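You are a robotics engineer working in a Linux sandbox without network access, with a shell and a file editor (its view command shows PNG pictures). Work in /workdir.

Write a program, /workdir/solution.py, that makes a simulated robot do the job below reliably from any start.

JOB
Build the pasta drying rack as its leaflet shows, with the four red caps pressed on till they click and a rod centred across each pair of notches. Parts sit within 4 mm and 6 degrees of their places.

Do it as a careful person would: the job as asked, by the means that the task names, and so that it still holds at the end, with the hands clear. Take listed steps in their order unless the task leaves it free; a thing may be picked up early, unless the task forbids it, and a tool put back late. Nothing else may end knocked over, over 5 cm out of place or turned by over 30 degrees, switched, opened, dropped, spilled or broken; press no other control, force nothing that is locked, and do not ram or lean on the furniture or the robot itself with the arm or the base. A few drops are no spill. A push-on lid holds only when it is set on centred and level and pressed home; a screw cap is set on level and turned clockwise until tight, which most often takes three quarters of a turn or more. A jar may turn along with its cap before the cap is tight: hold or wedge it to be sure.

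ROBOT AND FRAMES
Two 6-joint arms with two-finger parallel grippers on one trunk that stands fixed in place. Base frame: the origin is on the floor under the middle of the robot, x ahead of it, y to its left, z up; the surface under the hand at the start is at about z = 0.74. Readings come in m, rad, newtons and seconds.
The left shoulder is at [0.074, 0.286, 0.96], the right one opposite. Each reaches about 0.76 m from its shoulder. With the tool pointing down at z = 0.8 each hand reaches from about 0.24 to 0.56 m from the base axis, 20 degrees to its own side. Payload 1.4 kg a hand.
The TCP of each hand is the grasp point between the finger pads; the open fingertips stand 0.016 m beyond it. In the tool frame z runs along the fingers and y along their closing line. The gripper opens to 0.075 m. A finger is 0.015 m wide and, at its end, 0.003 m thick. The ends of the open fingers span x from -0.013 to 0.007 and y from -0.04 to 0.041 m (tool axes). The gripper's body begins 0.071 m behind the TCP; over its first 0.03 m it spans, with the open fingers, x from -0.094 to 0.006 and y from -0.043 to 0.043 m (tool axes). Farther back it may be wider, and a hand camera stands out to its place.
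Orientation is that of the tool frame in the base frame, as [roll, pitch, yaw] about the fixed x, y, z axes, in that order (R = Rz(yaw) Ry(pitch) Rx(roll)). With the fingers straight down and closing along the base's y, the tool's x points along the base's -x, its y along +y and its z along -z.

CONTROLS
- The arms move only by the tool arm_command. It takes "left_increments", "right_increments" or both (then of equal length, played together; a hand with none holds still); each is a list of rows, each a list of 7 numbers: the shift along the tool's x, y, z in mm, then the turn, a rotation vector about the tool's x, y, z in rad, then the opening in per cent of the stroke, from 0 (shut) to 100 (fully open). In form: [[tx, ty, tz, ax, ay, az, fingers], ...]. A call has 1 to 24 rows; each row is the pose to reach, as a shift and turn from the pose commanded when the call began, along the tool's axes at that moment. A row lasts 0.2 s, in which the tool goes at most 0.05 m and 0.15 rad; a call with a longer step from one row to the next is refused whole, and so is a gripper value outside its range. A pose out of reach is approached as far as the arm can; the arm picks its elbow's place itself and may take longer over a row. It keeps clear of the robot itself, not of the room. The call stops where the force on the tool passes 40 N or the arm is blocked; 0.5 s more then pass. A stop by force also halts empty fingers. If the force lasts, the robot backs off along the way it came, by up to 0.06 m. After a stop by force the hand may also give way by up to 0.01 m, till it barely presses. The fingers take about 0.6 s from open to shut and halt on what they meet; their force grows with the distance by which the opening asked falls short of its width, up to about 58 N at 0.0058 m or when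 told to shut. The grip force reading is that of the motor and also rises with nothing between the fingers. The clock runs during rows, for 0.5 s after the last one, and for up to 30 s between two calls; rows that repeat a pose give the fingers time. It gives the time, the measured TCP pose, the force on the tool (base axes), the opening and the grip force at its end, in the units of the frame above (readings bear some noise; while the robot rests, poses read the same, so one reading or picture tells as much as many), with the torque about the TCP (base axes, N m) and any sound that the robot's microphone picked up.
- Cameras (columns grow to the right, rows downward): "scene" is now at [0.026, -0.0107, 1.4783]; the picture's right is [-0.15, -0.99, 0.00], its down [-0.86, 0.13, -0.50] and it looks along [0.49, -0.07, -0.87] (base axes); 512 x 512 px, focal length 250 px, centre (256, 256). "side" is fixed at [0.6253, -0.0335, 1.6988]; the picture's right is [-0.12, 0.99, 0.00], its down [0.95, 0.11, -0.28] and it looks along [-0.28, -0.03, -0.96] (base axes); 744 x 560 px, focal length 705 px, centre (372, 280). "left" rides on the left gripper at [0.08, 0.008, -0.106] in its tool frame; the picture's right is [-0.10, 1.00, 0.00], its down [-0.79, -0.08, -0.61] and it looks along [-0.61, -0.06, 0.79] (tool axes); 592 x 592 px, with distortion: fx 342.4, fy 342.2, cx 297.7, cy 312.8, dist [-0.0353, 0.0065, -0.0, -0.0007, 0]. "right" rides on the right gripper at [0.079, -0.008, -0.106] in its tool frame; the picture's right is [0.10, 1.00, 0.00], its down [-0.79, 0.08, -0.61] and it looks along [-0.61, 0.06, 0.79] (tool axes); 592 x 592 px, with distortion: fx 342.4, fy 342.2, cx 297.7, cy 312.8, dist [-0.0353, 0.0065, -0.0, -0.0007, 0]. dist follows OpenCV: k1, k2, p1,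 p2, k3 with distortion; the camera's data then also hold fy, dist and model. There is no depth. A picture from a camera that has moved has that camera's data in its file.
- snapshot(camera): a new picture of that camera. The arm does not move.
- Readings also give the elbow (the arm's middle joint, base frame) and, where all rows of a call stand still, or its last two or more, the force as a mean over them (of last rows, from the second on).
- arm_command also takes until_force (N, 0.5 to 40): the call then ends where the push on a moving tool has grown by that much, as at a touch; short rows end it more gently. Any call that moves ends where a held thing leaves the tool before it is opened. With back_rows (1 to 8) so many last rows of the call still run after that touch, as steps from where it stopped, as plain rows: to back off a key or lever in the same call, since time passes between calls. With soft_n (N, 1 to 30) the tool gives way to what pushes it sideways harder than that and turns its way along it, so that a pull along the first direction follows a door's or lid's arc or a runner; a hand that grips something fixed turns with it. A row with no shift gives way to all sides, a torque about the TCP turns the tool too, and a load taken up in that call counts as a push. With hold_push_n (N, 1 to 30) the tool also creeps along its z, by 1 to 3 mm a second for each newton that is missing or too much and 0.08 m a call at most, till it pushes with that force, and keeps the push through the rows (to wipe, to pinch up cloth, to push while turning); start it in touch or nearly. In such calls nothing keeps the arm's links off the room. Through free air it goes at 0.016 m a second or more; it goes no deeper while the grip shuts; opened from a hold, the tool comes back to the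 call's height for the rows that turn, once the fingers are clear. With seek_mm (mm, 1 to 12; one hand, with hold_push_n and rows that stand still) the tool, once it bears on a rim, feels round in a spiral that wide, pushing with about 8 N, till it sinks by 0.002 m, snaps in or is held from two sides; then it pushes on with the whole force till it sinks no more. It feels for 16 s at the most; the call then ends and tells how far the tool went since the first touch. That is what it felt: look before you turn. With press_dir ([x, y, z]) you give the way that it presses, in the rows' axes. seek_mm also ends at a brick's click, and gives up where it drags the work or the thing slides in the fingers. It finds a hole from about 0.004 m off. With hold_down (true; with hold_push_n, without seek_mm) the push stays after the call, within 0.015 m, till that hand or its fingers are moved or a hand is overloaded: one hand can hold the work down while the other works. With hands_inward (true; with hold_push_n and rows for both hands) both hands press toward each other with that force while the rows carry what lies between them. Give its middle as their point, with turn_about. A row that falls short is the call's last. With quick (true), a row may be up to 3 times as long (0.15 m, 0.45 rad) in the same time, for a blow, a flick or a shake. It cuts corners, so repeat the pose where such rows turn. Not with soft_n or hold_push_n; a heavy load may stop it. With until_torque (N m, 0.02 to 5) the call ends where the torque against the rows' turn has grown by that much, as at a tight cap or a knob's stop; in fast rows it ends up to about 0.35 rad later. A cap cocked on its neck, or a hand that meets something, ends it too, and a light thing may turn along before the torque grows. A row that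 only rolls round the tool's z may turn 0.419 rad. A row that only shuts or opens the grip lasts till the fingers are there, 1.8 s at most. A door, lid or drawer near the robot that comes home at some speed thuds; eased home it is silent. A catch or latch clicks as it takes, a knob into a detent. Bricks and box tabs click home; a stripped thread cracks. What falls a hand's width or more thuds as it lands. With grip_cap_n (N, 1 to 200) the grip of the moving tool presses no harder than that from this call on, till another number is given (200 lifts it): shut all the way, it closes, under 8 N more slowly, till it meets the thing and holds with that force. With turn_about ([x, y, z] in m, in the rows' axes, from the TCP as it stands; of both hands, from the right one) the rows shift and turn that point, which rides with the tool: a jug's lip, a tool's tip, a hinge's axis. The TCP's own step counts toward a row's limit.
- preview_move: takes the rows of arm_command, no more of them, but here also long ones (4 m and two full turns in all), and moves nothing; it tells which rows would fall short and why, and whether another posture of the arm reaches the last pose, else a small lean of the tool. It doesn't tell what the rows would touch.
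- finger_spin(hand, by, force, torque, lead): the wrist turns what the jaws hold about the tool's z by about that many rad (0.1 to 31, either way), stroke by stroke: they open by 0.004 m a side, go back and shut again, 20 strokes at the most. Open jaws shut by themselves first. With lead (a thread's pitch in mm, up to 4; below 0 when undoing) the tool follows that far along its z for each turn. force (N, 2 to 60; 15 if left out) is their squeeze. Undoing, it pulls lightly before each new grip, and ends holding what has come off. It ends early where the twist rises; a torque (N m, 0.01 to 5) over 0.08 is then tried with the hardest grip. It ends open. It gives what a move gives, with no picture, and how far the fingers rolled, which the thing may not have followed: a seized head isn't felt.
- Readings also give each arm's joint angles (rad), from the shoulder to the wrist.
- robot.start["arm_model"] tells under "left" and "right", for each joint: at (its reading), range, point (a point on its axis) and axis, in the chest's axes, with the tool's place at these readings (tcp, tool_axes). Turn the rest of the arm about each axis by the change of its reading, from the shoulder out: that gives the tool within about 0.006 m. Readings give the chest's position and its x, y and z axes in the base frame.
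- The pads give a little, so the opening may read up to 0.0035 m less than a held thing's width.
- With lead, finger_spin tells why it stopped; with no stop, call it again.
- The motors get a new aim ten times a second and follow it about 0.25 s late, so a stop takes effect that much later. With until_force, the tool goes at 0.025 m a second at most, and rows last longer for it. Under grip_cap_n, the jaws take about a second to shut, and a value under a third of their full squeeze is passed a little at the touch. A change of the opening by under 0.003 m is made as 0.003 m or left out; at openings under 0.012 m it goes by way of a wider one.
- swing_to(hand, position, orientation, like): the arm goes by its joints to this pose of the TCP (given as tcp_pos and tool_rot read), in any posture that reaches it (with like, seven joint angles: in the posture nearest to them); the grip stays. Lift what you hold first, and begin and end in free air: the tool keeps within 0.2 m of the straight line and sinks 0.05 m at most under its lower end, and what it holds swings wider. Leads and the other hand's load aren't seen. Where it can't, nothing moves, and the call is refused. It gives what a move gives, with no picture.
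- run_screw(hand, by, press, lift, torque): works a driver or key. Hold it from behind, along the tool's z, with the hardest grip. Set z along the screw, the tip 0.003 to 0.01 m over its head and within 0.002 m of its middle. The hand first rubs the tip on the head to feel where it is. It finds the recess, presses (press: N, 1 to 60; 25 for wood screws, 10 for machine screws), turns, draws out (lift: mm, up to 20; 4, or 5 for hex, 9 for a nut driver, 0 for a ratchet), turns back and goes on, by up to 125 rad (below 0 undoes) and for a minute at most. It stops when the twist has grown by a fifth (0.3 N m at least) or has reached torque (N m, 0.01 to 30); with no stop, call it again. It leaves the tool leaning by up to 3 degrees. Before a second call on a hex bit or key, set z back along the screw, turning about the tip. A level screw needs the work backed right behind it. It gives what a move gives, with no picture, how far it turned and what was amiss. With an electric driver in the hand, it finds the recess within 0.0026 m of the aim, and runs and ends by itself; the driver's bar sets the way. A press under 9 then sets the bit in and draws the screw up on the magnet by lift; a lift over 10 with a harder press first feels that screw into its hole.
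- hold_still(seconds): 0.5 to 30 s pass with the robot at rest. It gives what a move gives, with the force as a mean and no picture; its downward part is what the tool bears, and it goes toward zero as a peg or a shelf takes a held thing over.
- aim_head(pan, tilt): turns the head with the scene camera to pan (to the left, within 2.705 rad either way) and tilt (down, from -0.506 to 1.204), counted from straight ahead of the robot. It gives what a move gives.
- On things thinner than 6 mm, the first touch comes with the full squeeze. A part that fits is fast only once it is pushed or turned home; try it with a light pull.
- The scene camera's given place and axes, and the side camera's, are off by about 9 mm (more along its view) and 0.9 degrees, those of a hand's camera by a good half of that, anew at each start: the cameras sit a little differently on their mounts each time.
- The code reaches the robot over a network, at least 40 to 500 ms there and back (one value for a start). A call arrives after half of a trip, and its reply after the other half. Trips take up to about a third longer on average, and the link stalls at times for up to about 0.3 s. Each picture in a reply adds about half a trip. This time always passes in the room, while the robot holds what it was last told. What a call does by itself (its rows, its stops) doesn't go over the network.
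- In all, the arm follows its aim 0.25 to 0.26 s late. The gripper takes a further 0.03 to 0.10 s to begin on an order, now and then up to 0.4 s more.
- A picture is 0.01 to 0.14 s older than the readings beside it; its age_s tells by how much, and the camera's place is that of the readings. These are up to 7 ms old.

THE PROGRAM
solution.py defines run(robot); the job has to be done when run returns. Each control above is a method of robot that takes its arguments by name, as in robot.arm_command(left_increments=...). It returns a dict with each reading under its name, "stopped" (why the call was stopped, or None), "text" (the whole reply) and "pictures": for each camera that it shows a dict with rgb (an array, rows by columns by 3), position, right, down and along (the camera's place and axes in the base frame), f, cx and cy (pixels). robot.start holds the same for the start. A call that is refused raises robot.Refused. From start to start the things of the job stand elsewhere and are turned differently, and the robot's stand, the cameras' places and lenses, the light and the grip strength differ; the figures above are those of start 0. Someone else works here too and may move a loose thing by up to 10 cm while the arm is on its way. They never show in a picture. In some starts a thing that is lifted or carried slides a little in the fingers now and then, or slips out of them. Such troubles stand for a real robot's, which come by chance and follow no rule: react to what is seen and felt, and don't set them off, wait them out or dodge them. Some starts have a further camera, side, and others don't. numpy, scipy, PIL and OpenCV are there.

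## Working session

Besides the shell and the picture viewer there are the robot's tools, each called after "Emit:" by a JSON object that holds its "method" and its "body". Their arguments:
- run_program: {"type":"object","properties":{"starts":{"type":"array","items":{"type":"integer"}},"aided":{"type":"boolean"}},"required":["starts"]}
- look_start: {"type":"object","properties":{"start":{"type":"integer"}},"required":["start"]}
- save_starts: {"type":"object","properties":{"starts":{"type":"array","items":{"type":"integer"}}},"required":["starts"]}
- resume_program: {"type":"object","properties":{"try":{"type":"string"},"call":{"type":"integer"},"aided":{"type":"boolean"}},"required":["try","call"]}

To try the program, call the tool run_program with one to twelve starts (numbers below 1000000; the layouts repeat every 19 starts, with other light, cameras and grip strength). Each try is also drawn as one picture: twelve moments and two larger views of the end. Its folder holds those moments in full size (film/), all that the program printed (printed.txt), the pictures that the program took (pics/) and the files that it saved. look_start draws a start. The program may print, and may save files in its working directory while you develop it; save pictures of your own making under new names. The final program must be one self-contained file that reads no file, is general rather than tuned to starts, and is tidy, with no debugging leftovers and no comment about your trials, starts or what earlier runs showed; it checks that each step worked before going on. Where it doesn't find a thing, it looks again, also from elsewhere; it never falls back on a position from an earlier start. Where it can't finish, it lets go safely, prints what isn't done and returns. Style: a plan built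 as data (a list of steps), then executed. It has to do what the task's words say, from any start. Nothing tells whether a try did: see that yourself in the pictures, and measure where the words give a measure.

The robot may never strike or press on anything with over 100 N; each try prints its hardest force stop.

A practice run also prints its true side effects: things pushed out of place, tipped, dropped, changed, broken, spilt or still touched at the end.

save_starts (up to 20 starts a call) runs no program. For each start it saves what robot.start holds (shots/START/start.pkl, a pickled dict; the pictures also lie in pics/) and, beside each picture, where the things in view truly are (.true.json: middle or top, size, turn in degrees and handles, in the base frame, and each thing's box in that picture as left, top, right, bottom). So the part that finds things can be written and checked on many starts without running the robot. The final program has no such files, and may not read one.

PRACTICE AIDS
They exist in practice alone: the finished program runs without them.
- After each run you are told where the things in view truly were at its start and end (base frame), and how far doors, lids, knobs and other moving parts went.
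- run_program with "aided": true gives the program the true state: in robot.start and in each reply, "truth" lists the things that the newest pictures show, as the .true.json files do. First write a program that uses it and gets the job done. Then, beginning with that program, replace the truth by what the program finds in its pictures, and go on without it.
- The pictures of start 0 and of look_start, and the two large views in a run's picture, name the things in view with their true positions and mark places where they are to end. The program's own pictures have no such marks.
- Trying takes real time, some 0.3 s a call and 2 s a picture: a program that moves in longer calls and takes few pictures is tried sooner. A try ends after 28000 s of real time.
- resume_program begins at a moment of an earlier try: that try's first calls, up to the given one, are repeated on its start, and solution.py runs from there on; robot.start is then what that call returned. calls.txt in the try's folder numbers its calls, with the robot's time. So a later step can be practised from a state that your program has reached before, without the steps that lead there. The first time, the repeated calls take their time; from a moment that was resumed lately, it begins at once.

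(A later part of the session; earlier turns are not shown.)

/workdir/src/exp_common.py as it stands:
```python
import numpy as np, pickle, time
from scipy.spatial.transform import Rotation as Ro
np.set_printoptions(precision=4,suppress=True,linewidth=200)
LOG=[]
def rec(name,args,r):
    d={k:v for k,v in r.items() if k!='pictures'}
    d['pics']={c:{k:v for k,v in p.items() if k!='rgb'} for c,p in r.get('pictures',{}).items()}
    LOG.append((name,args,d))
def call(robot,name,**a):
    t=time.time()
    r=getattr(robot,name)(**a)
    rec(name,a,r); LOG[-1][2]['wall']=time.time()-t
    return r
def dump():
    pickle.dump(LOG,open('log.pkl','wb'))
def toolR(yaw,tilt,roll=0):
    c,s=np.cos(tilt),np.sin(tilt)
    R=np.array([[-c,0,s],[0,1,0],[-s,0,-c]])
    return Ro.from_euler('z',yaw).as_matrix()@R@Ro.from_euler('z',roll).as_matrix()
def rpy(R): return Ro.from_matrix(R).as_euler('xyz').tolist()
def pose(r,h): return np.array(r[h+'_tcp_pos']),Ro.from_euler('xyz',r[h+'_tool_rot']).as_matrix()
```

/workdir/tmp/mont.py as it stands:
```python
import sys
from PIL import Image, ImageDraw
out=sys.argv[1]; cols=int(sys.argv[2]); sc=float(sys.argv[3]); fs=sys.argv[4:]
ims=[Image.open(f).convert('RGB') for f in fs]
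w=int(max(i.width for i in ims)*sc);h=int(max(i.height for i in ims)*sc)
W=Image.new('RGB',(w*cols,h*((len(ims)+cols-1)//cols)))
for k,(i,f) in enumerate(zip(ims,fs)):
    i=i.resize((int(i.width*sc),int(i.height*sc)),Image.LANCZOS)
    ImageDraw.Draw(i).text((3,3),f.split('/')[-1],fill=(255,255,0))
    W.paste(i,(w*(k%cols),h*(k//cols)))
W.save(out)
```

View /workdir/tmp/m.png

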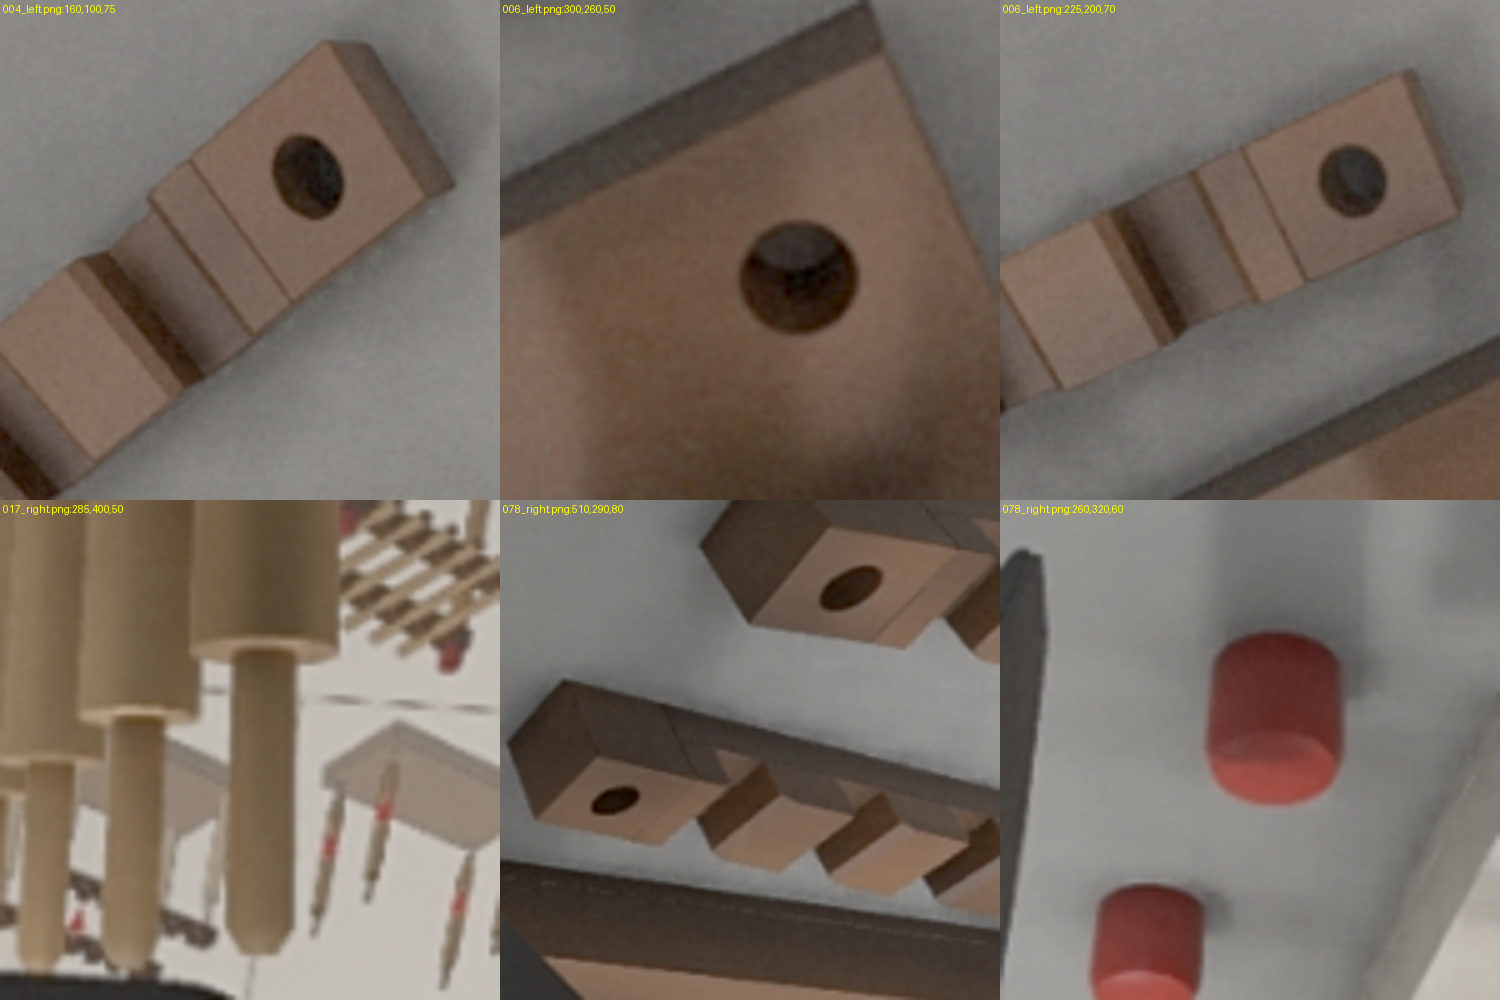

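```bash
cd /workdir; cat >> src/exp_common.py <<'E'
LIM=np.array([[-2.58,3.0],[-1.535,2.059],[0.035,3.054],[-1.535,1.535],[0.035,3.106],[-2.059,2.059]])
def rx(a): c,s=np.cos(a),np.sin(a); return np.array([[1,0,0],[0,c,-s],[0,s,c]])
def ry(a): c,s=np.cos(a),np.sin(a); return np.array([[c,0,s],[0,1,0],[-s,0,c]])
def rz(a): c,s=np.cos(a),np.sin(a); return np.array([[c,-s,0],[s,c,0],[0,0,1]])
FLIP=np.diag([-1.,1,-1])
def fk(h,q):
    sg=1 if h=='right' else -1
    R=rz(sg*q[0]); p=np.array([0.06,-0.3*sg,0.96])+R@[0.02,0,0]
    R=R@ry(q[1]); p=p+R@[0,0,0.264]
    R=R@ry(q[2]-np.pi/2); p=p+R@[0.245,0,0.06]
    R=R@ry(q[3]-np.pi/2); p=p+R@[0,0,-0.074]
    R=R@rx(-sg*(q[4]-np.pi/2))@rz(-sg*q[5])@FLIP
    return p+R@[0.044,0,0.1663],R
def ik(h,p,R):
    sg=1 if h=='right' else -1
    W=p-R@[0.044,0,0.1663]-[0.06,-0.3*sg,0.96]
    az=np.arctan2(W[1],W[0]); M=rz(-az)@R@FLIP
    pitch,side,roll=Ro.from_matrix(M).as_euler('YXZ')
    r=np.hypot(W[0],W[1])-0.02+0.074*np.sin(pitch); z=W[2]+0.074*np.cos(pitch)
    L1,L2=0.264,np.hypot(0.245,0.06); D=np.hypot(r,z)
    if D>L1+L2-1e-4: return None
    bend=np.arccos((D*D-L1*L1-L2*L2)/(2*L1*L2))
    q1=np.arctan2(r,z)-np.arctan2(L2*np.sin(bend),L1+L2*np.cos(bend))
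    q2=bend+np.arctan2(0.06,0.245)
    return np.array([sg*az,q1,q2,pitch-q1-q2+np.pi,np.pi/2-sg*side,-sg*roll])
def margin(q):
    return -1 if q is None else min((q-LIM[:,0]).min(),(LIM[:,1]-q).min())
def joints(r,h): return np.array(r[h+'_joint angles'])[[0,1,3,4,5,6]]
E
cat > tmp/t.py <<'E'
exec(open('src/exp_common.py').read())
L=pickle.load(open('runs/003_start9/log.pkl','rb'))
for n,a,r in L[:20]:
    if 'left_tcp_pos' not in r: continue
    for h in ['left','right']:
        p,R=pose(r,h); q=joints(r,h); P,Q=fk(h,q)
        print(h,(P-p)*1000,Ro.from_matrix(Q@R.T).as_rotvec(),ik(h,p,R)-q)
print(L[2][2].keys()); print(L[1][2].keys())
E
python3 tmp/t.py | awk 'NR%3==0 || NR>22' | cut -c1-600
```

```text
left [-0.0016  0.1706 -0.4677] [-0.0001  0.0004 -0.0004] [ 0.0005 -0.0006 -0.0011  0.0013  0.0002  0.0009]
right [-0.0131 -0.2842  0.1152] [-0.      0.0004 -0.0005] [ 0.0007 -0.001   0.0014 -0.0008 -0.0003  0.0002]
left [ 0.099  -0.3502  0.4286] [-0.0009 -0.0003 -0.0004] [-0.0004  0.0005  0.0011 -0.001   0.0008 -0.    ]
right [ 0.0251 -0.2864  0.3556] [-0.0006 -0.0004 -0.0005] [ 0.0006 -0.0002  0.0016 -0.0008 -0.0003  0.0002]
left [-0.3634  0.2589  0.0406] [0.0006 0.0024 0.0014] [ 0.0008 -0.0008  0.0006 -0.0022 -0.0006 -0.0006]
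right [-0.2768  0.0997 -0.0151] [-0.0003  0.0003 -0.0012] [-0.0011  0.0007 -0.0004 -0.0006 -0.0013 -0.0019]
left [-0.4157  0.1594  0.3813] [ 0.0006 -0.0006  0.0014] [ 0.0004  0.0023 -0.0009 -0.0009 -0.0006 -0.001 ]
left [-0.3157  0.1594  0.3813] [ 0.0006 -0.0006  0.0014] [ 0.0004  0.002  -0.0005 -0.0009 -0.0006 -0.001 ]
right [ 0.156   0.1867 -0.1909] [-0.001   0.0001  0.0015] [-0.001  -0.0015  0.0005  0.0006 -0.0006  0.0009]
left [-0.3157  0.1594  0.3813] [ 0.0006 -0.0006  0.0014] [ 0.0004  0.002  -0.0005 -0.0009 -0.0006 -0.001 ]
right [-0.5102 -0.1902 -0.5863] [-0.0007  0.0023  0.    ] [ 0.0001 -0.0007 -0.0012 -0.0005  0.      0.0001]
dict_keys(['stopped', 'text', 'taken', 'truth', 'pics', 'wall'])
dict_keys(['stopped', 'text', 'clock', 'left_tcp_pos', 'left_tool_rot', 'left_force', 'left_torque', 'left_opening', 'left_gripper_force', 'left_joint angles', 'left_elbow', 'right_tcp_pos', 'right_tool_rot', 'right_force', 'right_torque', 'right_opening', 'right_gripper_force', 'right_joint angles', 'right_elbow', 'chest position', 'chest axes', 'head pan, tilt', 'truth', 'pics', 'wall'])
```

```bash
cd /workdir; cat >> src/exp_common.py <<'E'
from scipy.spatial.transform import Slerp
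CMD={}
def swing(robot,h,p,R):
    r=call(robot,'swing_to',hand=h,position=list(p),orientation=rpy(R)); CMD[h]=(np.array(p,float),R); return r
def rows_to(h,path,op):
    p0,R0=CMD[h]
    return [[*(R0.T@(p-p0)*1000),*Ro.from_matrix(R0.T@R).as_rotvec(),op] for p,R in path]
def line(h,p,R,step=0.04,turn=0.12,nmin=1):
    p0,R0=CMD[h]; w=Ro.from_matrix(R0.T@R).as_rotvec()
    n=int(max(nmin,np.ceil(np.linalg.norm(p-p0)/step),np.ceil(np.linalg.norm(w)/turn)))
    return [(p0+(p-p0)*k/n,R0@Ro.from_rotvec(w*k/n).as_matrix()) for k in range(1,n+1)]
def move(robot,h,p,R,op=100,step=0.04,nmin=1,**kw):
    path=line(h,np.array(p,float),R,step,nmin=nmin)
    while path:
        part,path=path[:24],path[24:]
        r=call(robot,'arm_command',**{h+'_increments':rows_to(h,part,op)},**kw)
        CMD[h]=part[-1]
        if r['stopped']: print('STOP',r['stopped']); break
    return r
CAMP={'left':np.array([0.08,0.008,-0.106]),'right':np.array([0.079,-0.008,-0.106])}
E
cat > tmp/e2.py <<'E'
def run(robot):
    rec('start',{},robot.start)
    T=robot.start['truth']; T=T['things'] if isinstance(T,dict) else T
    base=[t for t in T if t['name']=='rack base'][0]; c=np.array(base['centre'])
    rng=np.random.default_rng(int(c[0]*1000))
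    park={'left':np.array([0.25,0.45,1.02]),'right':np.array([0.25,-0.5,1.02])}
    for h in park:
        p,R=pose(robot.start,h); swing(robot,h,[p[0],p[1],1.02],toolR(0,0.15)); move(robot,h,park[h],toolR(0,0.15))
    call(robot,'snapshot',camera='scene')
    for h in park:
        n=0
        while n<26:
            low=n>=16
            p=np.array([rng.uniform(0.25,0.52),c[1]+rng.uniform(-0.15,0.2),rng.uniform(0.99,1.08)]) if not low else np.array([rng.uniform(0.3,0.5),c[1]+rng.uniform(0.0,0.08),rng.uniform(0.86,0.95)])
            R=toolR(rng.uniform(-0.9,0.9) if not low else rng.uniform(-0.4,0.4),rng.uniform(0,0.8) if not low else rng.uniform(0,0.5))@rx(rng.uniform(-0.15,0.15))
            if margin(ik(h,p,R))<0.08 or ik(h,p,R)[2]<0.6: continue
            d=R.T@(c-p)-CAMP[h]; z=d@[-0.61,0,0.79]; v=d@[-0.79,0,-0.61]/z; u=d[1]/z
            if abs(u)>0.35 or not -0.6<v<-0.15: continue
            if n==16: move(robot,h,[p[0],p[1],1.0],toolR(0,0.6))
            n+=1
            move(robot,h,p,R); call(robot,'snapshot',camera=h)
        move(robot,h,[0.33,c[1]+0.02,1.02],toolR(0,0.4)); move(robot,h,park[h],toolR(0,0.15))
    dump()
E
cat src/exp_common.py tmp/e2.py > solution.py
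```

```text
(no output)
```

Emit:
{"method": "run_program", "body": {"starts": [0,3,8,19], "aided": true}}

```text
start 0: the program ran to its end; ended at 103 s after 115 calls; force stops 0; side effects: none; picture: runs/004_start0/film.png
truly, at the start (base frame, m): rack base middle [0.454, -0.064, 0.754], turned -90.0 degrees; rack post middle [0.373, -0.328, 0.848], turned -80.0 degrees; rack post middle [0.424, -0.318, 0.848], turned -80.0 degrees; rack post middle [0.475, -0.309, 0.848], turned -80.0 degrees; rack post middle [0.526, -0.299, 0.848], turned -80.0 degrees; notched rail middle [0.352, -0.084, 0.751], turned -91.0 degrees; notched rail middle [0.258, -0.04, 0.751], turned -77.0 degrees; drying rod middle [0.418, 0.234, 0.758], turned -95.0 degrees; drying rod middle [0.416, 0.207, 0.758], turned -95.0 degrees; drying rod middle [0.413, 0.18, 0.758], turned -95.0 degrees; drying rod middle [0.411, 0.153, 0.758], turned -95.0 degrees; drying rod middle [0.409, 0.126, 0.758], turned -95.0 degrees; drying rod middle [0.406, 0.099, 0.758], turned -95.0 degrees; post cap middle [0.233, -0.236, 0.75], turned 161.0 degrees; post cap middle [0.282, -0.227, 0.75], turned 61.0 degrees; post cap middle [0.249, -0.303, 0.75], turned 89.0 degrees
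truly, at the end (base frame, m): rack base middle [0.454, -0.064, 0.754], turned -90.0 degrees; rack post middle [0.373, -0.328, 0.848], turned -80.0 degrees; rack post middle [0.424, -0.318, 0.848], turned -80.0 degrees; rack post middle [0.475, -0.309, 0.848], turned -80.0 degrees; rack post middle [0.526, -0.299, 0.848], turned -80.0 degrees; notched rail middle [0.352, -0.084, 0.751], turned -91.0 degrees; notched rail middle [0.258, -0.04, 0.751], turned -77.0 degrees; drying rod middle [0.418, 0.234, 0.758], turned -95.0 degrees; drying rod middle [0.416, 0.207, 0.758], turned -95.0 degrees; drying rod middle [0.413, 0.18, 0.758], turned -95.0 degrees; drying rod middle [0.411, 0.153, 0.758], turned -95.0 degrees; drying rod middle [0.409, 0.126, 0.758], turned -95.0 degrees; drying rod middle [0.406, 0.099, 0.758], turned -95.0 degrees; post cap middle [0.233, -0.236, 0.75], turned 161.0 degrees; post cap middle [0.282, -0.227, 0.75], turned 61.0 degrees; post cap middle [0.249, -0.303, 0.75], turned 89.0 degrees

start 3: the program ran to its end; ended at 102 s after 115 calls; force stops 0; side effects: none; picture: runs/004_start3/film.png
truly, at the start (base frame, m): rack base middle [0.474, -0.029, 0.754], turned -101.0 degrees; rack post middle [0.402, -0.215, 0.848], turned -92.0 degrees; rack post middle [0.453, -0.217, 0.848], turned -92.0 degrees; rack post middle [0.505, -0.219, 0.848], turned -92.0 degrees; rack post middle [0.557, -0.221, 0.848], turned -92.0 degrees; notched rail middle [0.337, -0.03, 0.751], turned -91.0 degrees; notched rail middle [0.272, -0.068, 0.751], turned -86.0 degrees; drying rod middle [0.485, 0.284, 0.758], turned -89.0 degrees; drying rod middle [0.485, 0.257, 0.758], turned -89.0 degrees; drying rod middle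 [0.485, 0.23, 0.758], turned -89.0 degrees; drying rod middle [0.485, 0.203, 0.758], turned -89.0 degrees; drying rod middle [0.486, 0.176, 0.758], turned -89.0 degrees; drying rod middle [0.486, 0.149, 0.758], turned -89.0 degrees; post cap middle [0.323, -0.218, 0.75], turned -2.0 degrees; post cap middle [0.405, -0.304, 0.75], turned 142.0 degrees; post cap middle [0.603, -0.131, 0.75], turned 162.0 degrees
truly, at the end (base frame, m): rack base middle [0.474, -0.029, 0.754], turned -101.0 degrees; rack post middle [0.402, -0.215, 0.848], turned -92.0 degrees; rack post middle [0.453, -0.217, 0.848], turned -92.0 degrees; rack post middle [0.505, -0.219, 0.848], turned -92.0 degrees; rack post middle [0.557, -0.221, 0.848], turned -92.0 degrees; notched rail middle [0.337, -0.03, 0.751], turned -91.0 degrees; notched rail middle [0.272, -0.068, 0.751], turned -86.0 degrees; drying rod middle [0.485, 0.284, 0.758], turned -89.0 degrees; drying rod middle [0.485, 0.257, 0.758], turned -89.0 degrees; drying rod middle [0.485, 0.23, 0.758], turned -89.0 degrees; drying rod middle [0.485, 0.203, 0.758], turned -89.0 degrees; drying rod middle [0.486, 0.176, 0.758], turned -89.0 degrees; drying rod middle [0.486, 0.149, 0.758], turned -89.0 degrees; post cap middle [0.323, -0.218, 0.75], turned -2.0 degrees; post cap middle [0.405, -0.304, 0.75], turned 142.0 degrees; post cap middle [0.603, -0.131, 0.75], turned 162.0 degrees

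start 8: the program ran to its end; ended at 122 s after 115 calls; force stops 0; side effects: none; picture: runs/004_start8/film.png
truly, at the start (base frame, m): rack base middle [0.507, -0.14, 0.754], turned -87.0 degrees; rack post middle [0.432, -0.315, 0.848], turned -90.0 degrees; rack post middle [0.484, -0.315, 0.848], turned -90.0 degrees; rack post middle [0.536, -0.315, 0.848], turned -90.0 degrees; rack post middle [0.588, -0.315, 0.848], turned -90.0 degrees; notched rail middle [0.405, -0.13, 0.751], turned -90.0 degrees; notched rail middle [0.332, -0.081, 0.751], turned -101.0 degrees; drying rod middle [0.489, 0.176, 0.758], turned -79.0 degrees; drying rod middle [0.495, 0.15, 0.758], turned -79.0 degrees; drying rod middle [0.5, 0.123, 0.758], turned -79.0 degrees; drying rod middle [0.505, 0.097, 0.758], turned -79.0 degrees; drying rod middle [0.51, 0.07, 0.758], turned -79.0 degrees; drying rod middle [0.516, 0.044, 0.758], turned -79.0 degrees; post cap middle [0.332, -0.33, 0.75], turned 142.0 degrees; post cap middle [0.379, -0.302, 0.75], turned 4.0 degrees; post cap middle [0.589, -0.382, 0.75], turned 50.0 degrees
truly, at the end (base frame, m): rack base middle [0.507, -0.14, 0.754], turned -87.0 degrees; rack post middle [0.432, -0.315, 0.848], turned -90.0 degrees; rack post middle [0.484, -0.315, 0.848], turned -90.0 degrees; rack post middle [0.536, -0.315, 0.848], turned -90.0 degrees; rack post middle [0.588, -0.315, 0.848], turned -90.0 degrees; notched rail middle [0.405, -0.13, 0.751], turned -90.0 degrees; notched rail middle [0.332, -0.081, 0.751], turned -101.0 degrees; drying rod middle [0.489, 0.176, 0.758], turned -79.0 degrees; drying rod middle [0.495, 0.15, 0.758], turned -79.0 degrees; drying rod middle [0.5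, 0.123, 0.758], turned -79.0 degrees; drying rod middle [0.505, 0.097, 0.758], turned -79.0 degrees; drying rod middle [0.51, 0.07, 0.758], turned -79.0 degrees; drying rod middle [0.516, 0.044, 0.758], turned -79.0 degrees; post cap middle [0.332, -0.33, 0.75], turned 142.0 degrees; post cap middle [0.379, -0.302, 0.75], turned 4.0 degrees; post cap middle [0.589, -0.382, 0.75], turned 50.0 degrees

start 19: the program ran to its end; ended at 151 s after 115 calls; force stops 0; side effects: none; picture: runs/004_start19/film.png
truly, at the start (base frame, m): rack base middle [0.454, -0.064, 0.754], turned -90.0 degrees; rack post middle [0.373, -0.328, 0.848], turned -80.0 degrees; rack post middle [0.424, -0.318, 0.848], turned -80.0 degrees; rack post middle [0.475, -0.309, 0.848], turned -80.0 degrees; rack post middle [0.526, -0.299, 0.848], turned -80.0 degrees; notched rail middle [0.352, -0.084, 0.751], turned -91.0 degrees; notched rail middle [0.258, -0.04, 0.751], turned -77.0 degrees; drying rod middle [0.418, 0.234, 0.758], turned -95.0 degrees; drying rod middle [0.416, 0.207, 0.758], turned -95.0 degrees; drying rod middle [0.413, 0.18, 0.758], turned -95.0 degrees; drying rod middle [0.411, 0.153, 0.758], turned -95.0 degrees; drying rod middle [0.409, 0.126, 0.758], turned -95.0 degrees; drying rod middle [0.406, 0.099, 0.758], turned -95.0 degrees; post cap middle [0.233, -0.236, 0.75], turned 161.0 degrees; post cap middle [0.282, -0.227, 0.75], turned 61.0 degrees; post cap middle [0.249, -0.303, 0.75], turned 89.0 degrees
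truly, at the end (base frame, m): rack base middle [0.454, -0.064, 0.754], turned -90.0 degrees; rack post middle [0.373, -0.328, 0.848], turned -80.0 degrees; rack post middle [0.424, -0.318, 0.848], turned -80.0 degrees; rack post middle [0.475, -0.309, 0.848], turned -80.0 degrees; rack post middle [0.526, -0.299, 0.848], turned -80.0 degrees; notched rail middle [0.352, -0.084, 0.751], turned -91.0 degrees; notched rail middle [0.258, -0.04, 0.751], turned -77.0 degrees; drying rod middle [0.418, 0.234, 0.758], turned -95.0 degrees; drying rod middle [0.416, 0.207, 0.758], turned -95.0 degrees; drying rod middle [0.413, 0.18, 0.758], turned -95.0 degrees; drying rod middle [0.411, 0.153, 0.758], turned -95.0 degrees; drying rod middle [0.409, 0.126, 0.758], turned -95.0 degrees; drying rod middle [0.406, 0.099, 0.758], turned -95.0 degrees; post cap middle [0.233, -0.236, 0.75], turned 161.0 degrees; post cap middle [0.282, -0.227, 0.75], turned 61.0 degrees; post cap middle [0.249, -0.303, 0.75], turned 89.0 degrees
```

```bash
ls /workdir/runs
```

```text
002_start9
003_start9
004_start0
004_start19
004_start3
004_start8
```

```bash
cd /workdir; ls runs/004_start0/pics/*.png | wc -l; python3 tmp/mont.py tmp/m.png 5 0.6 $(for s in 0 3 8 19; do ls runs/004_start$s/pics/*_{left,right}.png | awk 'NR%11==5'; done)
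```

```text
57
```

View /workdir/tmp/m.png

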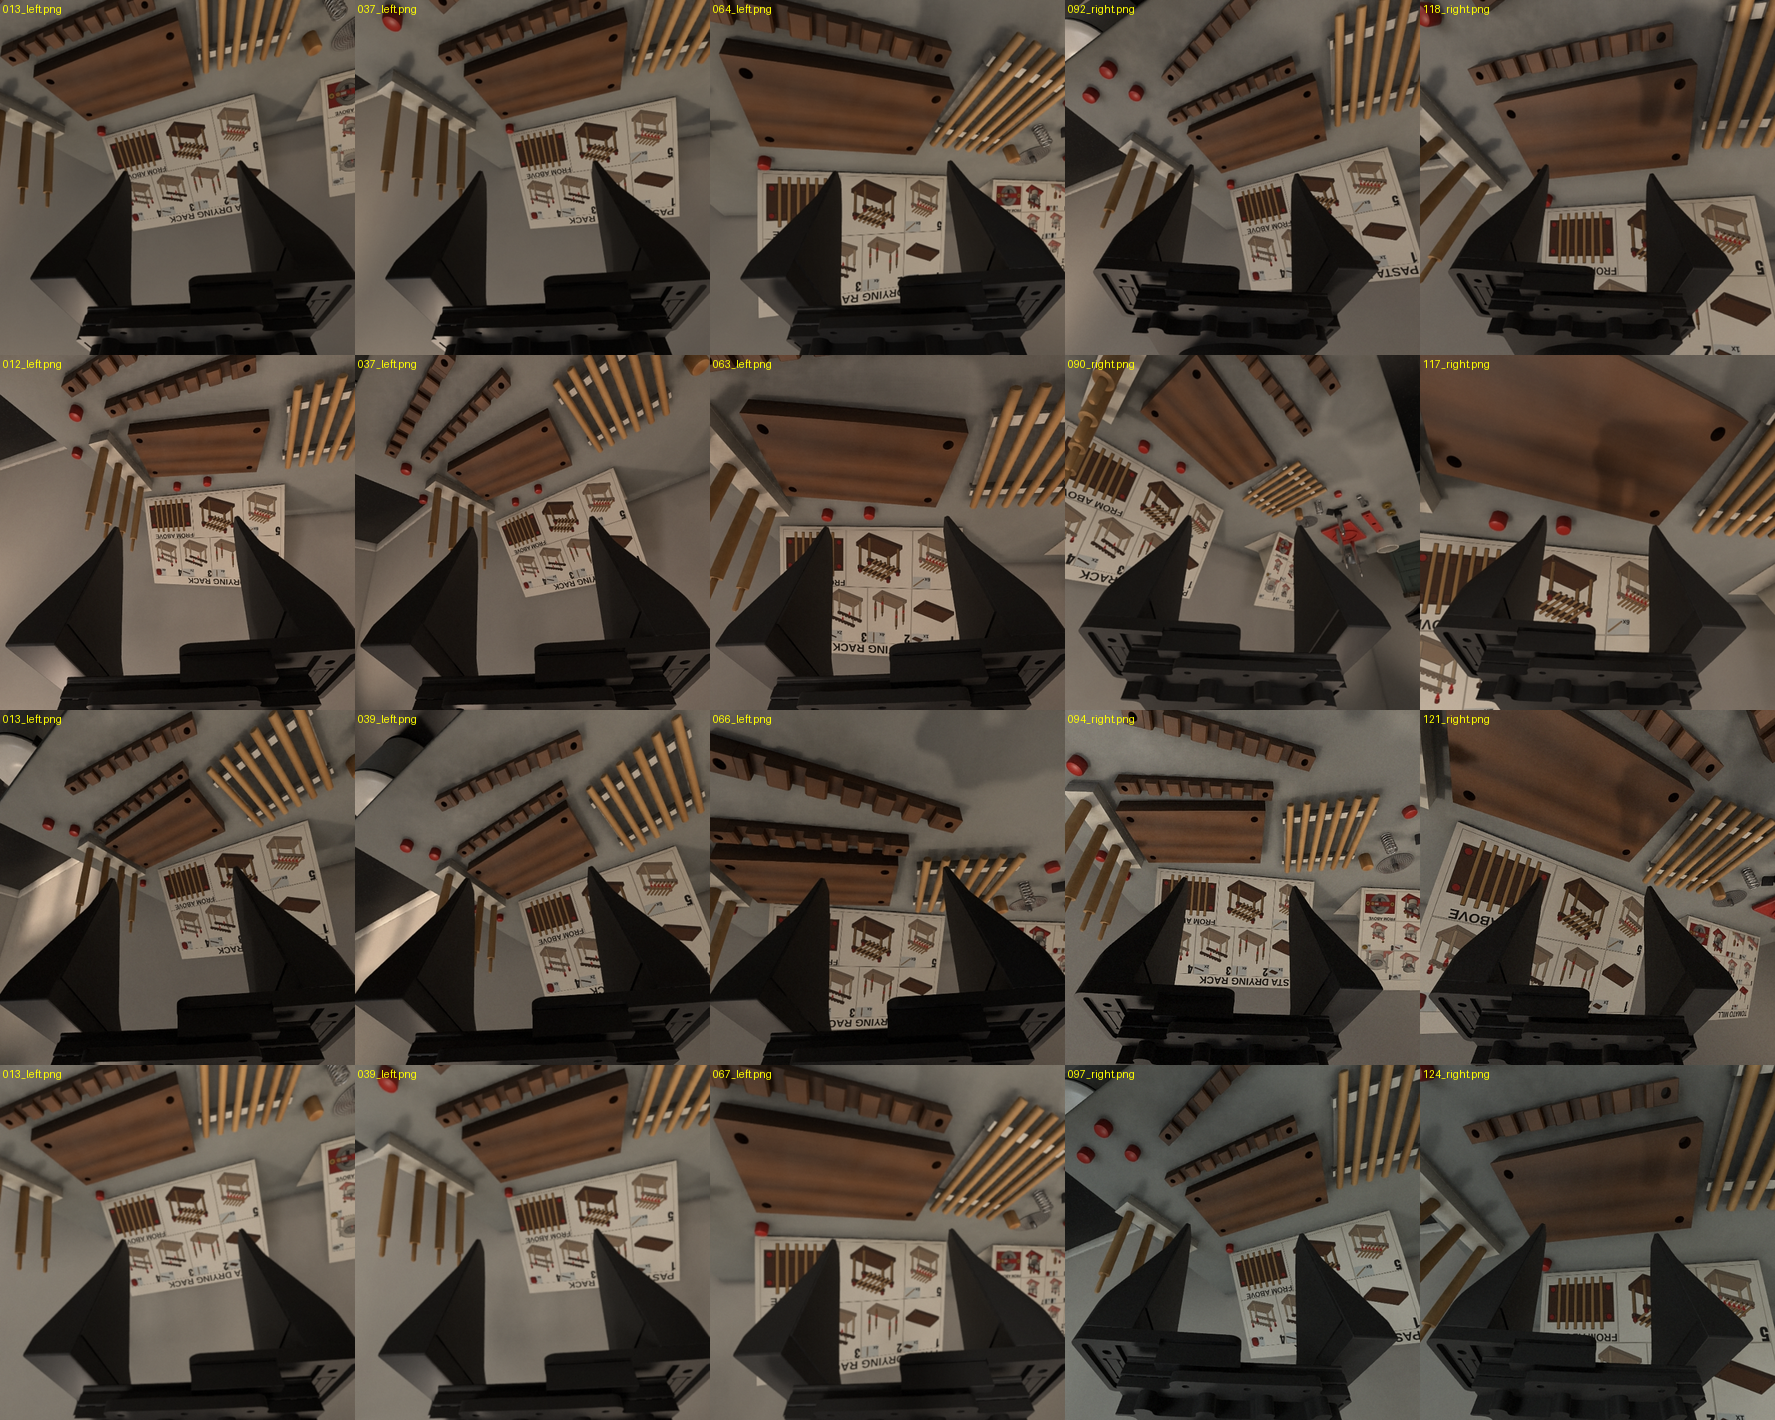

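```bash
cd /workdir; cat > tmp/v0.py <<'E'
exec(open('/workdir/src/exp_common.py').read())
import cv2,json,glob,os
from scipy import ndimage as ndi
from scipy.optimize import least_squares
def load(f):
    d=json.load(open(f[:-4]+'.json')); d['rgb']=cv2.imread(f)[:,:,::-1].copy(); return d
class Cam:
    def __init__(s,d):
        s.rgb=d['rgb']; s.p=np.array(d['position'],float)
        U,_,V=np.linalg.svd(np.array([d['right'],d['down'],d['along']],float).T); s.R=U@V
        s.f=np.array([d['f'],d.get('fy',d['f'])]); s.c=np.array([d['cx'],d['cy']])-0.5; s.k=np.array(d.get('dist',np.zeros(5)),float)
    def distort(s,n):
        x,y=n[...,0],n[...,1]; r=x*x+y*y; k1,k2,p1,p2,k3=s.k; g=1+r*(k1+r*(k2+r*k3))
        return np.stack([x*g+2*p1*x*y+p2*(r+2*x*x),y*g+p1*(r+2*y*y)+2*p2*x*y],-1)
    def pix(s,Xc): return s.distort(Xc[...,:2]/np.maximum(Xc[...,2:],1e-3))*s.f+s.c
    def proj(s,X,p=None,R=None):
        return s.pix((np.asarray(X)-(s.p if p is None else p))@(s.R if R is None else R))
    def dirs(s,uv):
        d=(np.asarray(uv,float)-s.c)/s.f; n=d.copy()
        for _ in range(6): n=n+d-s.distort(n)
        v=np.concatenate([n,np.ones_like(n[...,:1])],-1); return v/np.linalg.norm(v,axis=-1,keepdims=True)
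def holes(rgb):
    a=cv2.GaussianBlur(rgb.astype(np.float32),(0,0),0.7); L=a[...,0]
    bg=cv2.morphologyEx(L,cv2.MORPH_CLOSE,cv2.getStructuringElement(cv2.MORPH_ELLIPSE,(31,31)))
    lab,n=ndi.label(ndi.binary_fill_holes(L/(bg+3)<0.5) if 0 else L/(bg+3)<0.5); out=[]
    for i,sl in enumerate(ndi.find_objects(lab),1):
        m=ndi.binary_fill_holes(lab[sl]==i); A=m.sum()
        if not 8<A<900: continue
        yy,xx=np.nonzero(m); P=np.c_[xx+sl[1].start,yy+sl[0].start].astype(float); c=P.mean(0); C=np.cov(P.T)+np.eye(2)/12
        w,V=np.linalg.eigh(C); ax=2*np.sqrt(w)
        if A/(np.pi*ax[0]*ax[1])<0.88 or ax[1]>3.5*ax[0]: continue
        t=np.linspace(0,2*np.pi,32,endpoint=False); U=np.c_[np.cos(t),np.sin(t)]
        ring=c+(U*(ax*1.15+2))@V.T
        col=np.stack([ndi.map_coordinates(a[...,k],ring[:,::-1].T,order=1,mode='nearest') for k in range(3)],1)
        if np.mean((col[:,0]>1.25*col[:,1])&(col[:,0]<2.2*col[:,1]))<0.8: continue
        rim=c+(U*ax)@V.T; N=(U/ax)@V.T; N/=np.linalg.norm(N,axis=1)[:,None]
        s=np.arange(-2.5,2.51,0.25); pr=ndi.map_coordinates(L,(rim[:,None]+N[:,None]*s[None,:,None])[...,::-1].transpose(2,0,1),order=3,mode='nearest')
        g=np.maximum(np.gradient(pr,axis=1),0)**3; off=(g*s).sum(1)/(g.sum(1)+1e-9)
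        E=rim+N*off[:,None]; e=cv2.fitEllipse(E.astype(np.float32))
        out.append((np.array(e[0]),max(e[1]),min(e[1]),E))
    return out
E
cat > tmp/cal1.py <<'E'
exec(open('/workdir/tmp/v0.py').read())
def objpts(x,y,yaw,z,loc): return np.array(loc)@rz(yaw).T+[x,y,z]
res={}
for run in ['004_start0','004_start3','004_start8','004_start19']:
    L=pickle.load(open(f'runs/{run}/log.pkl','rb')); T=L[0][2]['truth']; T=T['things'] if isinstance(T,dict) else T
    O=[t for t in T if t['name'] in('rack base','notched rail')]
    x0=np.array([[*t['centre'][:2],np.radians(t['yaw'])] for t in O])
    def pts(x,hx=0.108,hy=0.052):
        return np.vstack([objpts(*x[0],0.768,[[a*hx,b*hy,0] for a in(-1,1) for b in(-1,1)])]+[objpts(*x[k],0.762,[[-hx,0,0],[hx,0,0]]) for k in(1,2)])
    X=pts(x0); obs=[]
    fs=sorted(f for f in glob.glob(f'runs/{run}/pics/*.png') if not os.path.basename(f).startswith('000') and 'scene' not in f)
    snaps=[i for i,l in enumerate(L) if l[0]=='snapshot' and l[1]['camera']!='scene']
    for f,i in zip(fs,snaps):
        c=Cam(load(f)); H=holes(c.rgb); h=L[i][1]['camera']
        if len(H)<4: continue
        uv=np.array([a[0] for a in H]); D=c.dirs(uv); M=(X-c.p)@c.R; M/=np.linalg.norm(M,axis=1)[:,None]
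        best=(0,)
        pairs=[(a,b) for a in range(8) for b in range(len(H)) if M[a]@D[b]>np.cos(0.17)]
        for a,b in pairs:
            for a2,b2 in pairs:
                if a2<=a or b2==b: continue
                Q,_=Ro.align_vectors(D[[b,b2]],M[[a,a2]])
                if Q.magnitude()>0.2: continue
                d=np.linalg.norm(Q.apply(M)[:,None]-D[None],axis=2); sc=np.maximum(0,1-d.min(1)/0.035).sum()
                if sc>best[0]: best=(sc,d)
        if best[0]<2.5: continue
        d=best[1]; m=np.nonzero(d.min(1)<0.03)[0]
        if len(m)<5: continue
        c.rgb=None
        obs.append(dict(f=f,cam=c,h=h,m=m,uv=uv[d.argmin(1)[m]],size=[H[k][1] for k in d.argmin(1)[m]],E=[H[k][3] for k in d.argmin(1)[m]],read=L[i-1][2],prev=L[i-3][2]))
    def fun(v):
        x=v[:9].reshape(3,3); P=pts(x,0.108,v[9]); r=[((x-x0)/[0.0004,0.0004,0.005]).ravel()]
        for k,o in enumerate(obs):
            e=v[10+6*k:16+6*k]; c=o['cam']
            r.append(((c.proj(P[o['m']],c.p+e[:3],Ro.from_rotvec(e[3:]).as_matrix()@c.R)-o['uv'])/0.3).ravel()); r.append(e/[.03,.03,.03,.2,.2,.2])
        return np.concatenate(r)
    s=least_squares(fun,np.r_[x0.ravel(),0.052,np.zeros(6*len(obs))],x_scale=0.01,loss='soft_l1',max_nfev=25)
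    print(run,len(obs),'hy',s.x[9],'rms px',0.3*np.median(abs(s.fun))*1.48,(s.x[:9].reshape(3,3)-x0).ravel())
    P=pts(s.x[:9].reshape(3,3),0.108,s.x[9])
    for k,o in enumerate(obs):
        e=s.x[10+6*k:16+6*k]; o['e']=e; o['P']=P[o['m']]
        if run=='004_start0' and k%2==0: print(o['h'],len(o['m']),np.round(e[:3]*1000,1),np.round(np.degrees(e[3:]),2),joints(o['read'],o['h']))
    res[run]=(obs,s.x[:10],L[0][2])
pickle.dump(res,open('tmp/cal1.pkl','wb'))
E
time python3 tmp/cal1.py
```

```text
004_start0 41 hy 0.05066258255838065 rms px 0.17116184729789438 [-0.0025  0.0052 -0.006  -0.0005  0.006  -0.0044  0.0017  0.0051 -0.0028]
left 7 [10.2 -4.4 -1. ] [-0.21 -0.27  0.23] [ 0.977 -0.176  1.735  1.169  1.986  0.695]
left 6 [ 8.5 -4.2 -1.7] [-0.21 -0.2   0.32] [0.963 0.019 1.646 1.058 2.044 0.642]
left 6 [ 8.4 -2.8 -6. ] [ 0.07 -0.17  0.21] [0.592 0.187 1.506 1.072 1.628 0.497]
left 6 [ 4.3 -2.4 -6.4] [-0.08  0.01  0.35] [ 0.724  0.075  1.567  0.939  1.602 -0.075]
left 5 [ 1.6 -0.2 -5.2] [-0.02 -0.01 -0.08] [0.899 0.682 0.777 1.276 1.609 0.269]
left 6 [ 7.  -3.8 -2.4] [-0.06 -0.17  0.22] [ 0.735 -0.082  1.796  0.899  1.806  0.337]
left 7 [ 4.6 -2.1 -7.5] [ 0.07 -0.07  0.18] [0.782 0.407 1.11  1.281 1.536 0.134]
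left 7 [ 9.2 -3.9 -4. ] [-0.09 -0.24 -0.02] [1.016 0.297 1.26  1.382 1.923 0.915]
left 6 [ 6.5  0.5 -5.5] [-0.09 -0.24  0.18] [0.892 0.606 1.457 0.843 1.847 1.077]
left 6 [ 6.9  0.6 -4.3] [-0.05 -0.13  0.3 ] [0.953 0.496 1.489 0.867 1.815 0.911]
right 6 [-6.8  6.4 -2.2] [ 0.14  0.21 -0.04] [0.648 0.358 1.316 1.428 1.874 1.428]
right 6 [-6.4 -1.3 -4.7] [-0.27  0.18  0.09] [1.173 0.169 1.518 1.33  2.269 1.363]
right 7 [-3.9 -6.6 -2.4] [-0.2   0.12 -0.12] [0.904 0.244 1.417 1.171 1.712 0.429]
right 6 [-3.1 -2.4 -5.9] [-0.07  0.09 -0.2 ] [ 0.391  0.274  1.419  1.227  1.29  -0.482]
right 7 [-5.5  1.3 -1.6] [-0.01  0.17 -0.14] [0.894 0.284 1.34  1.419 1.847 1.41 ]
right 5 [-5.4 -5.4 -4. ] [-0.19  0.16 -0.07] [0.946 0.288 1.335 1.176 1.909 0.585]
right 6 [-4.  -2.9 -4.6] [-0.07  0.07 -0.12] [ 0.555  0.386  1.176  1.381  1.482 -0.159]
right 7 [-4.6  1.2 -5. ] [-0.14  0.11 -0.1 ] [1.152 0.192 1.623 1.339 2.286 1.508]
right 5 [-5.8  1.5  1.3] [ 0.05  0.15 -0.46] [0.63  0.78  0.939 1.403 1.71  0.922]
right 5 [-7.2 -1.7  1.4] [-0.04  0.11 -0.27] [0.618 0.82  1.038 1.147 1.597 0.604]
right 6 [-6.1 -3.9 -0.7] [-0.12  0.17 -0.21] [0.829 0.545 1.311 1.059 1.836 0.672]
004_start3 37 hy 0.0495981148968322 rms px 0.27552728530325565 [-0.0083  0.0113 -0.0432 -0.0044  0.0163 -0.0368 -0.0038  0.0189 -0.0384]
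004_start8 39 hy 0.05021384534948044 rms px 0.31153060693276075 [-0.0123 -0.0041 -0.0212 -0.0086 -0.0021 -0.025  -0.0055 -0.0007 -0.0154]
004_start19 34 hy 0.050662458903078904 rms px 0.13996925948013542 [-0.0045  0.0008 -0.0063 -0.0026  0.0017 -0.0046 -0.0002  0.0012 -0.0042]
real	0m51.600s
user	0m57.543s
sys	0m0.632s
```

```bash
cd /workdir; cat >> tmp/v0.py <<'E'
def gn(fun,x,iters=10,eps=1e-6,robust=None,sp=None):
    x=np.array(x,float)
    for _ in range(iters):
        r=fun(x); J=np.stack([(fun(x+eps*e)-r)/eps for e in np.eye(len(x))],1)
        w=np.ones(len(r)) if robust is None else 1/np.sqrt(1+(r/robust)**2)
        H=(J*w[:,None]**2).T@J
        dx=-np.linalg.solve(H,J.T@(w*w*r)); x+=dx
        if abs(dx).max()<1e-6: break
    return x,fun(x),H
E
cat > tmp/cal2.py <<'E'
exec(open('/workdir/tmp/v0.py').read())
def objpts(x,y,yaw,z,loc): return np.array(loc)@rz(yaw).T+[x,y,z]
res=pickle.load(open('tmp/cal1.pkl','rb'))
for run,(obs,v,st) in res.items():
    T=st['truth']; T=T['things'] if isinstance(T,dict) else T
    O=[t for t in T if t['name'] in('rack base','notched rail')]
    x0=np.array([[*t['centre'][:2],np.radians(t['yaw'])] for t in O])
    def pts(x,hx=0.108,hy=0.052):
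        return np.vstack([objpts(*x[0],0.768,[[a*hx,b*hy,0] for a in(-1,1) for b in(-1,1)])]+[objpts(*x[k],0.762,[[-hx,0,0],[hx,0,0]]) for k in(1,2)])
    def fun(v):
        x=v[:9].reshape(3,3); P=pts(x,v[10],v[9]); r=[((x-x0)/[0.0003,0.0003,0.005]).ravel()/3]
        for k,o in enumerate(obs):
            e=v[11+6*k:17+6*k]; c=o['cam']
            r.append(((c.proj(P[o['m']],c.p+e[:3],Ro.from_rotvec(e[3:]).as_matrix()@c.R)-o['uv'])/0.3).ravel()); r.append(e/[.3,.3,.3,2,2,2])
        r.append([(v[10]-0.108)/1e-5])
        return np.concatenate(r)
    x,r,H=gn(fun,np.r_[x0.ravel(),0.052,0.108,np.zeros(6*len(obs))],iters=8,robust=3)
    print(run,len(obs),'hy',x[9:11],'rms px',0.3*np.median(abs(r))*1.48,(x[:9].reshape(3,3)-x0).ravel())
    P=pts(x[:9].reshape(3,3),x[10],x[9])
    for k,o in enumerate(obs):
        e=x[11+6*k:17+6*k]; o['e']=e; o['P']=P[o['m']]
        c=o['cam']; rr=c.proj(o['P'],c.p+e[:3],Ro.from_rotvec(e[3:]).as_matrix()@c.R)-o['uv']; o['rr']=rr
        if k%4==0: print(o['h'],len(o['m']),np.round(e[:3]*1000,1),np.round(np.degrees(e[3:]),2),joints(o['read'],o['h']),np.round(abs(rr).max(),2))
    dia=[(m<4,s*((P-(o['cam'].p+o['e'][:3]))@o['cam'].R)[2]/o['cam'].f[0]*1000) for o in obs for m,s,P in zip(o['m'],o['size'],o['P']) if np.linalg.norm(o['uv'][list(o['m']).index(m)]-300)<150]
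    print('dia',np.median([d for b,d in dia if b]),np.median([d for b,d in dia if not b]))
pickle.dump(res,open('tmp/cal2.pkl','wb'))
E
time python3 tmp/cal2.py
```

```text
004_start0 41 hy [0.051 0.108] rms px 0.01927385781760904 [-0.0017 -0.0001  0.0034 -0.0001  0.0003  0.0044  0.002  -0.0002  0.0015]
left 7 [  2.8  -8.6 -10. ] [-0.85 -1.57  0.62] [ 0.977 -0.176  1.735  1.169  1.986  0.695] 0.05
left 6 [  0.5 -10.   -9.6] [ 0.05 -1.44  0.78] [0.592 0.187 1.506 1.072 1.628 0.497] 0.06
left 5 [ 8.1  7.1 -4.5] [-1.73  0.81 -0.71] [0.899 0.682 0.777 1.276 1.609 0.269] 1.39
left 7 [ -3.3  -9.6 -10.2] [ 0.13 -1.22  0.77] [0.782 0.407 1.11  1.281 1.536 0.134] 0.09
left 6 [ 3.  -5.4 -9.3] [-0.37 -1.61  0.6 ] [0.892 0.606 1.457 0.843 1.847 1.077] 0.09
right 6 [-5.5  6.5 -2.9] [-0.76  0.29 -0.07] [0.648 0.358 1.316 1.428 1.874 1.428] 0.07
right 7 [-3.1 -5.  -2. ] [-1.32  0.18 -0.16] [0.904 0.244 1.417 1.171 1.712 0.429] 3.45
right 7 [-4.3  3.4 -4.9] [-1.17  0.1  -0.36] [0.894 0.284 1.34  1.419 1.847 1.41 ] 0.07
right 6 [-5.6 -3.1 -1.3] [-0.93 -0.16 -0.13] [ 0.555  0.386  1.176  1.381  1.482 -0.159] 0.07
right 5 [-4.7  0.3 -0.3] [-0.87  0.26 -0.34] [0.63  0.78  0.939 1.403 1.71  0.922] 0.03
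right 6 [-5.3 -3.4 -3.2] [-1.34  0.05 -0.36] [0.829 0.545 1.311 1.059 1.836 0.672] 0.19
dia 11.655606633577285 8.707260229895558
004_start3 37 hy [0.0511 0.108 ] rms px 0.023882017730240495 [-0.002  -0.0004  0.0056  0.     -0.0002  0.007   0.0018  0.0007  0.0008]
left 6 [ -1.9 -15.6 -17.6] [-3.79 -1.47  3.53] [0.731 0.414 1.091 1.396 1.705 0.436] 0.06
left 8 [ -6.2 -19.6 -16.9] [-2.88 -1.8   3.28] [ 0.522 -0.021  1.663  1.23   1.428 -0.232] 0.08
left 6 [ -1.1 -20.3 -10.9] [-5.   -0.25  2.43] [ 1.038 -0.145  1.927  0.812  2.042  0.496] 0.08
left 6 [ -3.9 -18.4 -16.2] [-3.57 -0.55  3.3 ] [0.887 0.239 1.503 1.08  1.62  0.353] 0.04
right 7 [ 0.3  1.1 -3.3] [-2.51 -0.79  1.4 ] [ 0.518 -0.01   1.758  1.108  1.676  0.166] 0.15
right 7 [ 1.6 -2.2 -8.5] [-2.55 -1.79  1.29] [1.025 0.26  1.286 1.309 1.751 0.59 ] 0.1
right 6 [ 0.7  0.  -5.2] [-2.6  -1.2   0.74] [ 0.546  0.031  1.431  1.232  1.405 -0.072] 0.07
right 5 [-0.2 -1.7 -7.4] [-2.8  -1.11  1.19] [ 0.81  -0.11   1.803  0.979  1.927  0.778] 0.09
right 5 [-1.6 -2.4 -4.6] [-2.76 -1.22  1.5 ] [0.853 0.799 1.035 1.089 1.857 0.562] 0.1
right 5 [  2.1 -13.8   0.1] [-0.77  0.43  2.39] [0.642 0.845 1.033 1.073 1.665 0.56 ] 7.8
dia 11.730577142954584 8.7948441880846
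004_start8 39 hy [0.0511 0.108 ] rms px 0.02157775401932685 [-0.0021  0.0002  0.0018  0.0001  0.0002 -0.0001  0.0016 -0.0004  0.0049]
left 6 [ 15.   -0.4 -13.9] [ 1.59 -0.35  0.82] [0.869 0.457 1.18  1.182 1.859 0.668] 0.08
left 6 [ 16.8  -1.2 -11.3] [ 1.53 -0.44  0.83] [1.023 0.054 1.735 0.777 2.037 0.677] 0.06
left 7 [ 12.   -6.  -14.1] [ 1.48 -0.45  0.94] [0.909 0.719 0.658 1.384 1.742 0.216] 0.06
left 8 [ 12.   -5.2 -15.9] [ 1.72 -0.73  0.59] [0.941 0.541 0.939 1.405 1.698 0.454] 0.06
left 5 [ 17.2   6.4 -14.8] [ 1.87 -0.54  0.75] [1.045 0.524 1.534 0.888 1.967 1.237] 0.05
right 7 [-8.3  4.9 -8.9] [-0.55 -1.85  2.36] [0.62  0.548 1.049 1.37  1.84  1.196] 0.07
right 7 [-5.   2.8 -6.7] [-1.14 -1.7   2.28] [ 0.182  0.175  1.508  1.262  1.553 -0.145] 0.06
right 7 [-3.6  2.6 -9.4] [-0.93 -2.08  1.7 ] [ 0.459 -0.216  1.716  1.213  1.677  0.415] 0.06
right 8 [-5.2  2.4 -8.4] [-0.39 -1.41  2.2 ] [0.646 0.3   1.443 1.281 1.857 0.826] 0.06
right 5 [-6.8  1.9 -7. ] [-0.36 -1.74  2.09] [0.476 0.648 1.187 1.248 1.71  0.641] 0.08
dia 12.019492822451749 8.658738068829285
004_start19 34 hy [0.0511 0.108 ] rms px 0.01949897060062824 [-0.0016 -0.0002  0.0033 -0.0001  0.0003  0.0043  0.0019 -0.0001  0.002 ]
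left 7 [  5.   -9.5 -14.6] [-0.67 -2.05  0.84] [ 0.986 -0.173  1.733  1.175  1.986  0.698] 0.11
left 6 [  1.6 -11.1 -14.1] [ 0.25 -1.9   0.94] [0.595 0.185 1.504 1.072 1.63  0.501] 0.06
left 7 [  0.4  -8.9 -17.1] [-0.31 -1.88  0.89] [1.079 0.548 1.014 1.222 1.799 0.695] 0.12
left 6 [  3.5  -7.5 -14.6] [-0.89 -1.98  0.72] [1.141 0.204 1.552 0.948 2.058 0.773] 0.49
right 7 [ 2.7  1.9 -6. ] [-0.77  0.    0.02] [ 0.586 -0.098  1.817  1.124  1.826  0.635] 0.43
right 5 [ 3.6  0.5 -7.6] [-1.21 -0.16  0.12] [0.833 0.522 1.08  1.314 1.696 0.456] 0.05
right 8 [ 3.6  3.3 -6. ] [-0.9   0.04  0.08] [ 0.618 -0.012  1.623  1.232  1.716  0.23 ] 0.06
right 7 [ 5.6  1.6 -6.1] [-0.9   0.05 -0.16] [ 0.771 -0.175  1.899  1.164  1.855  0.616] 0.08
right 5 [ 2.7  3.9 -5.4] [-2.54 -0.21 -1.56] [0.756 0.846 1.061 1.073 1.861 0.712] 8.16
dia 11.736064340078467 8.592300545520501
real	0m10.516s
user	0m13.496s
sys	0m0.080s
```

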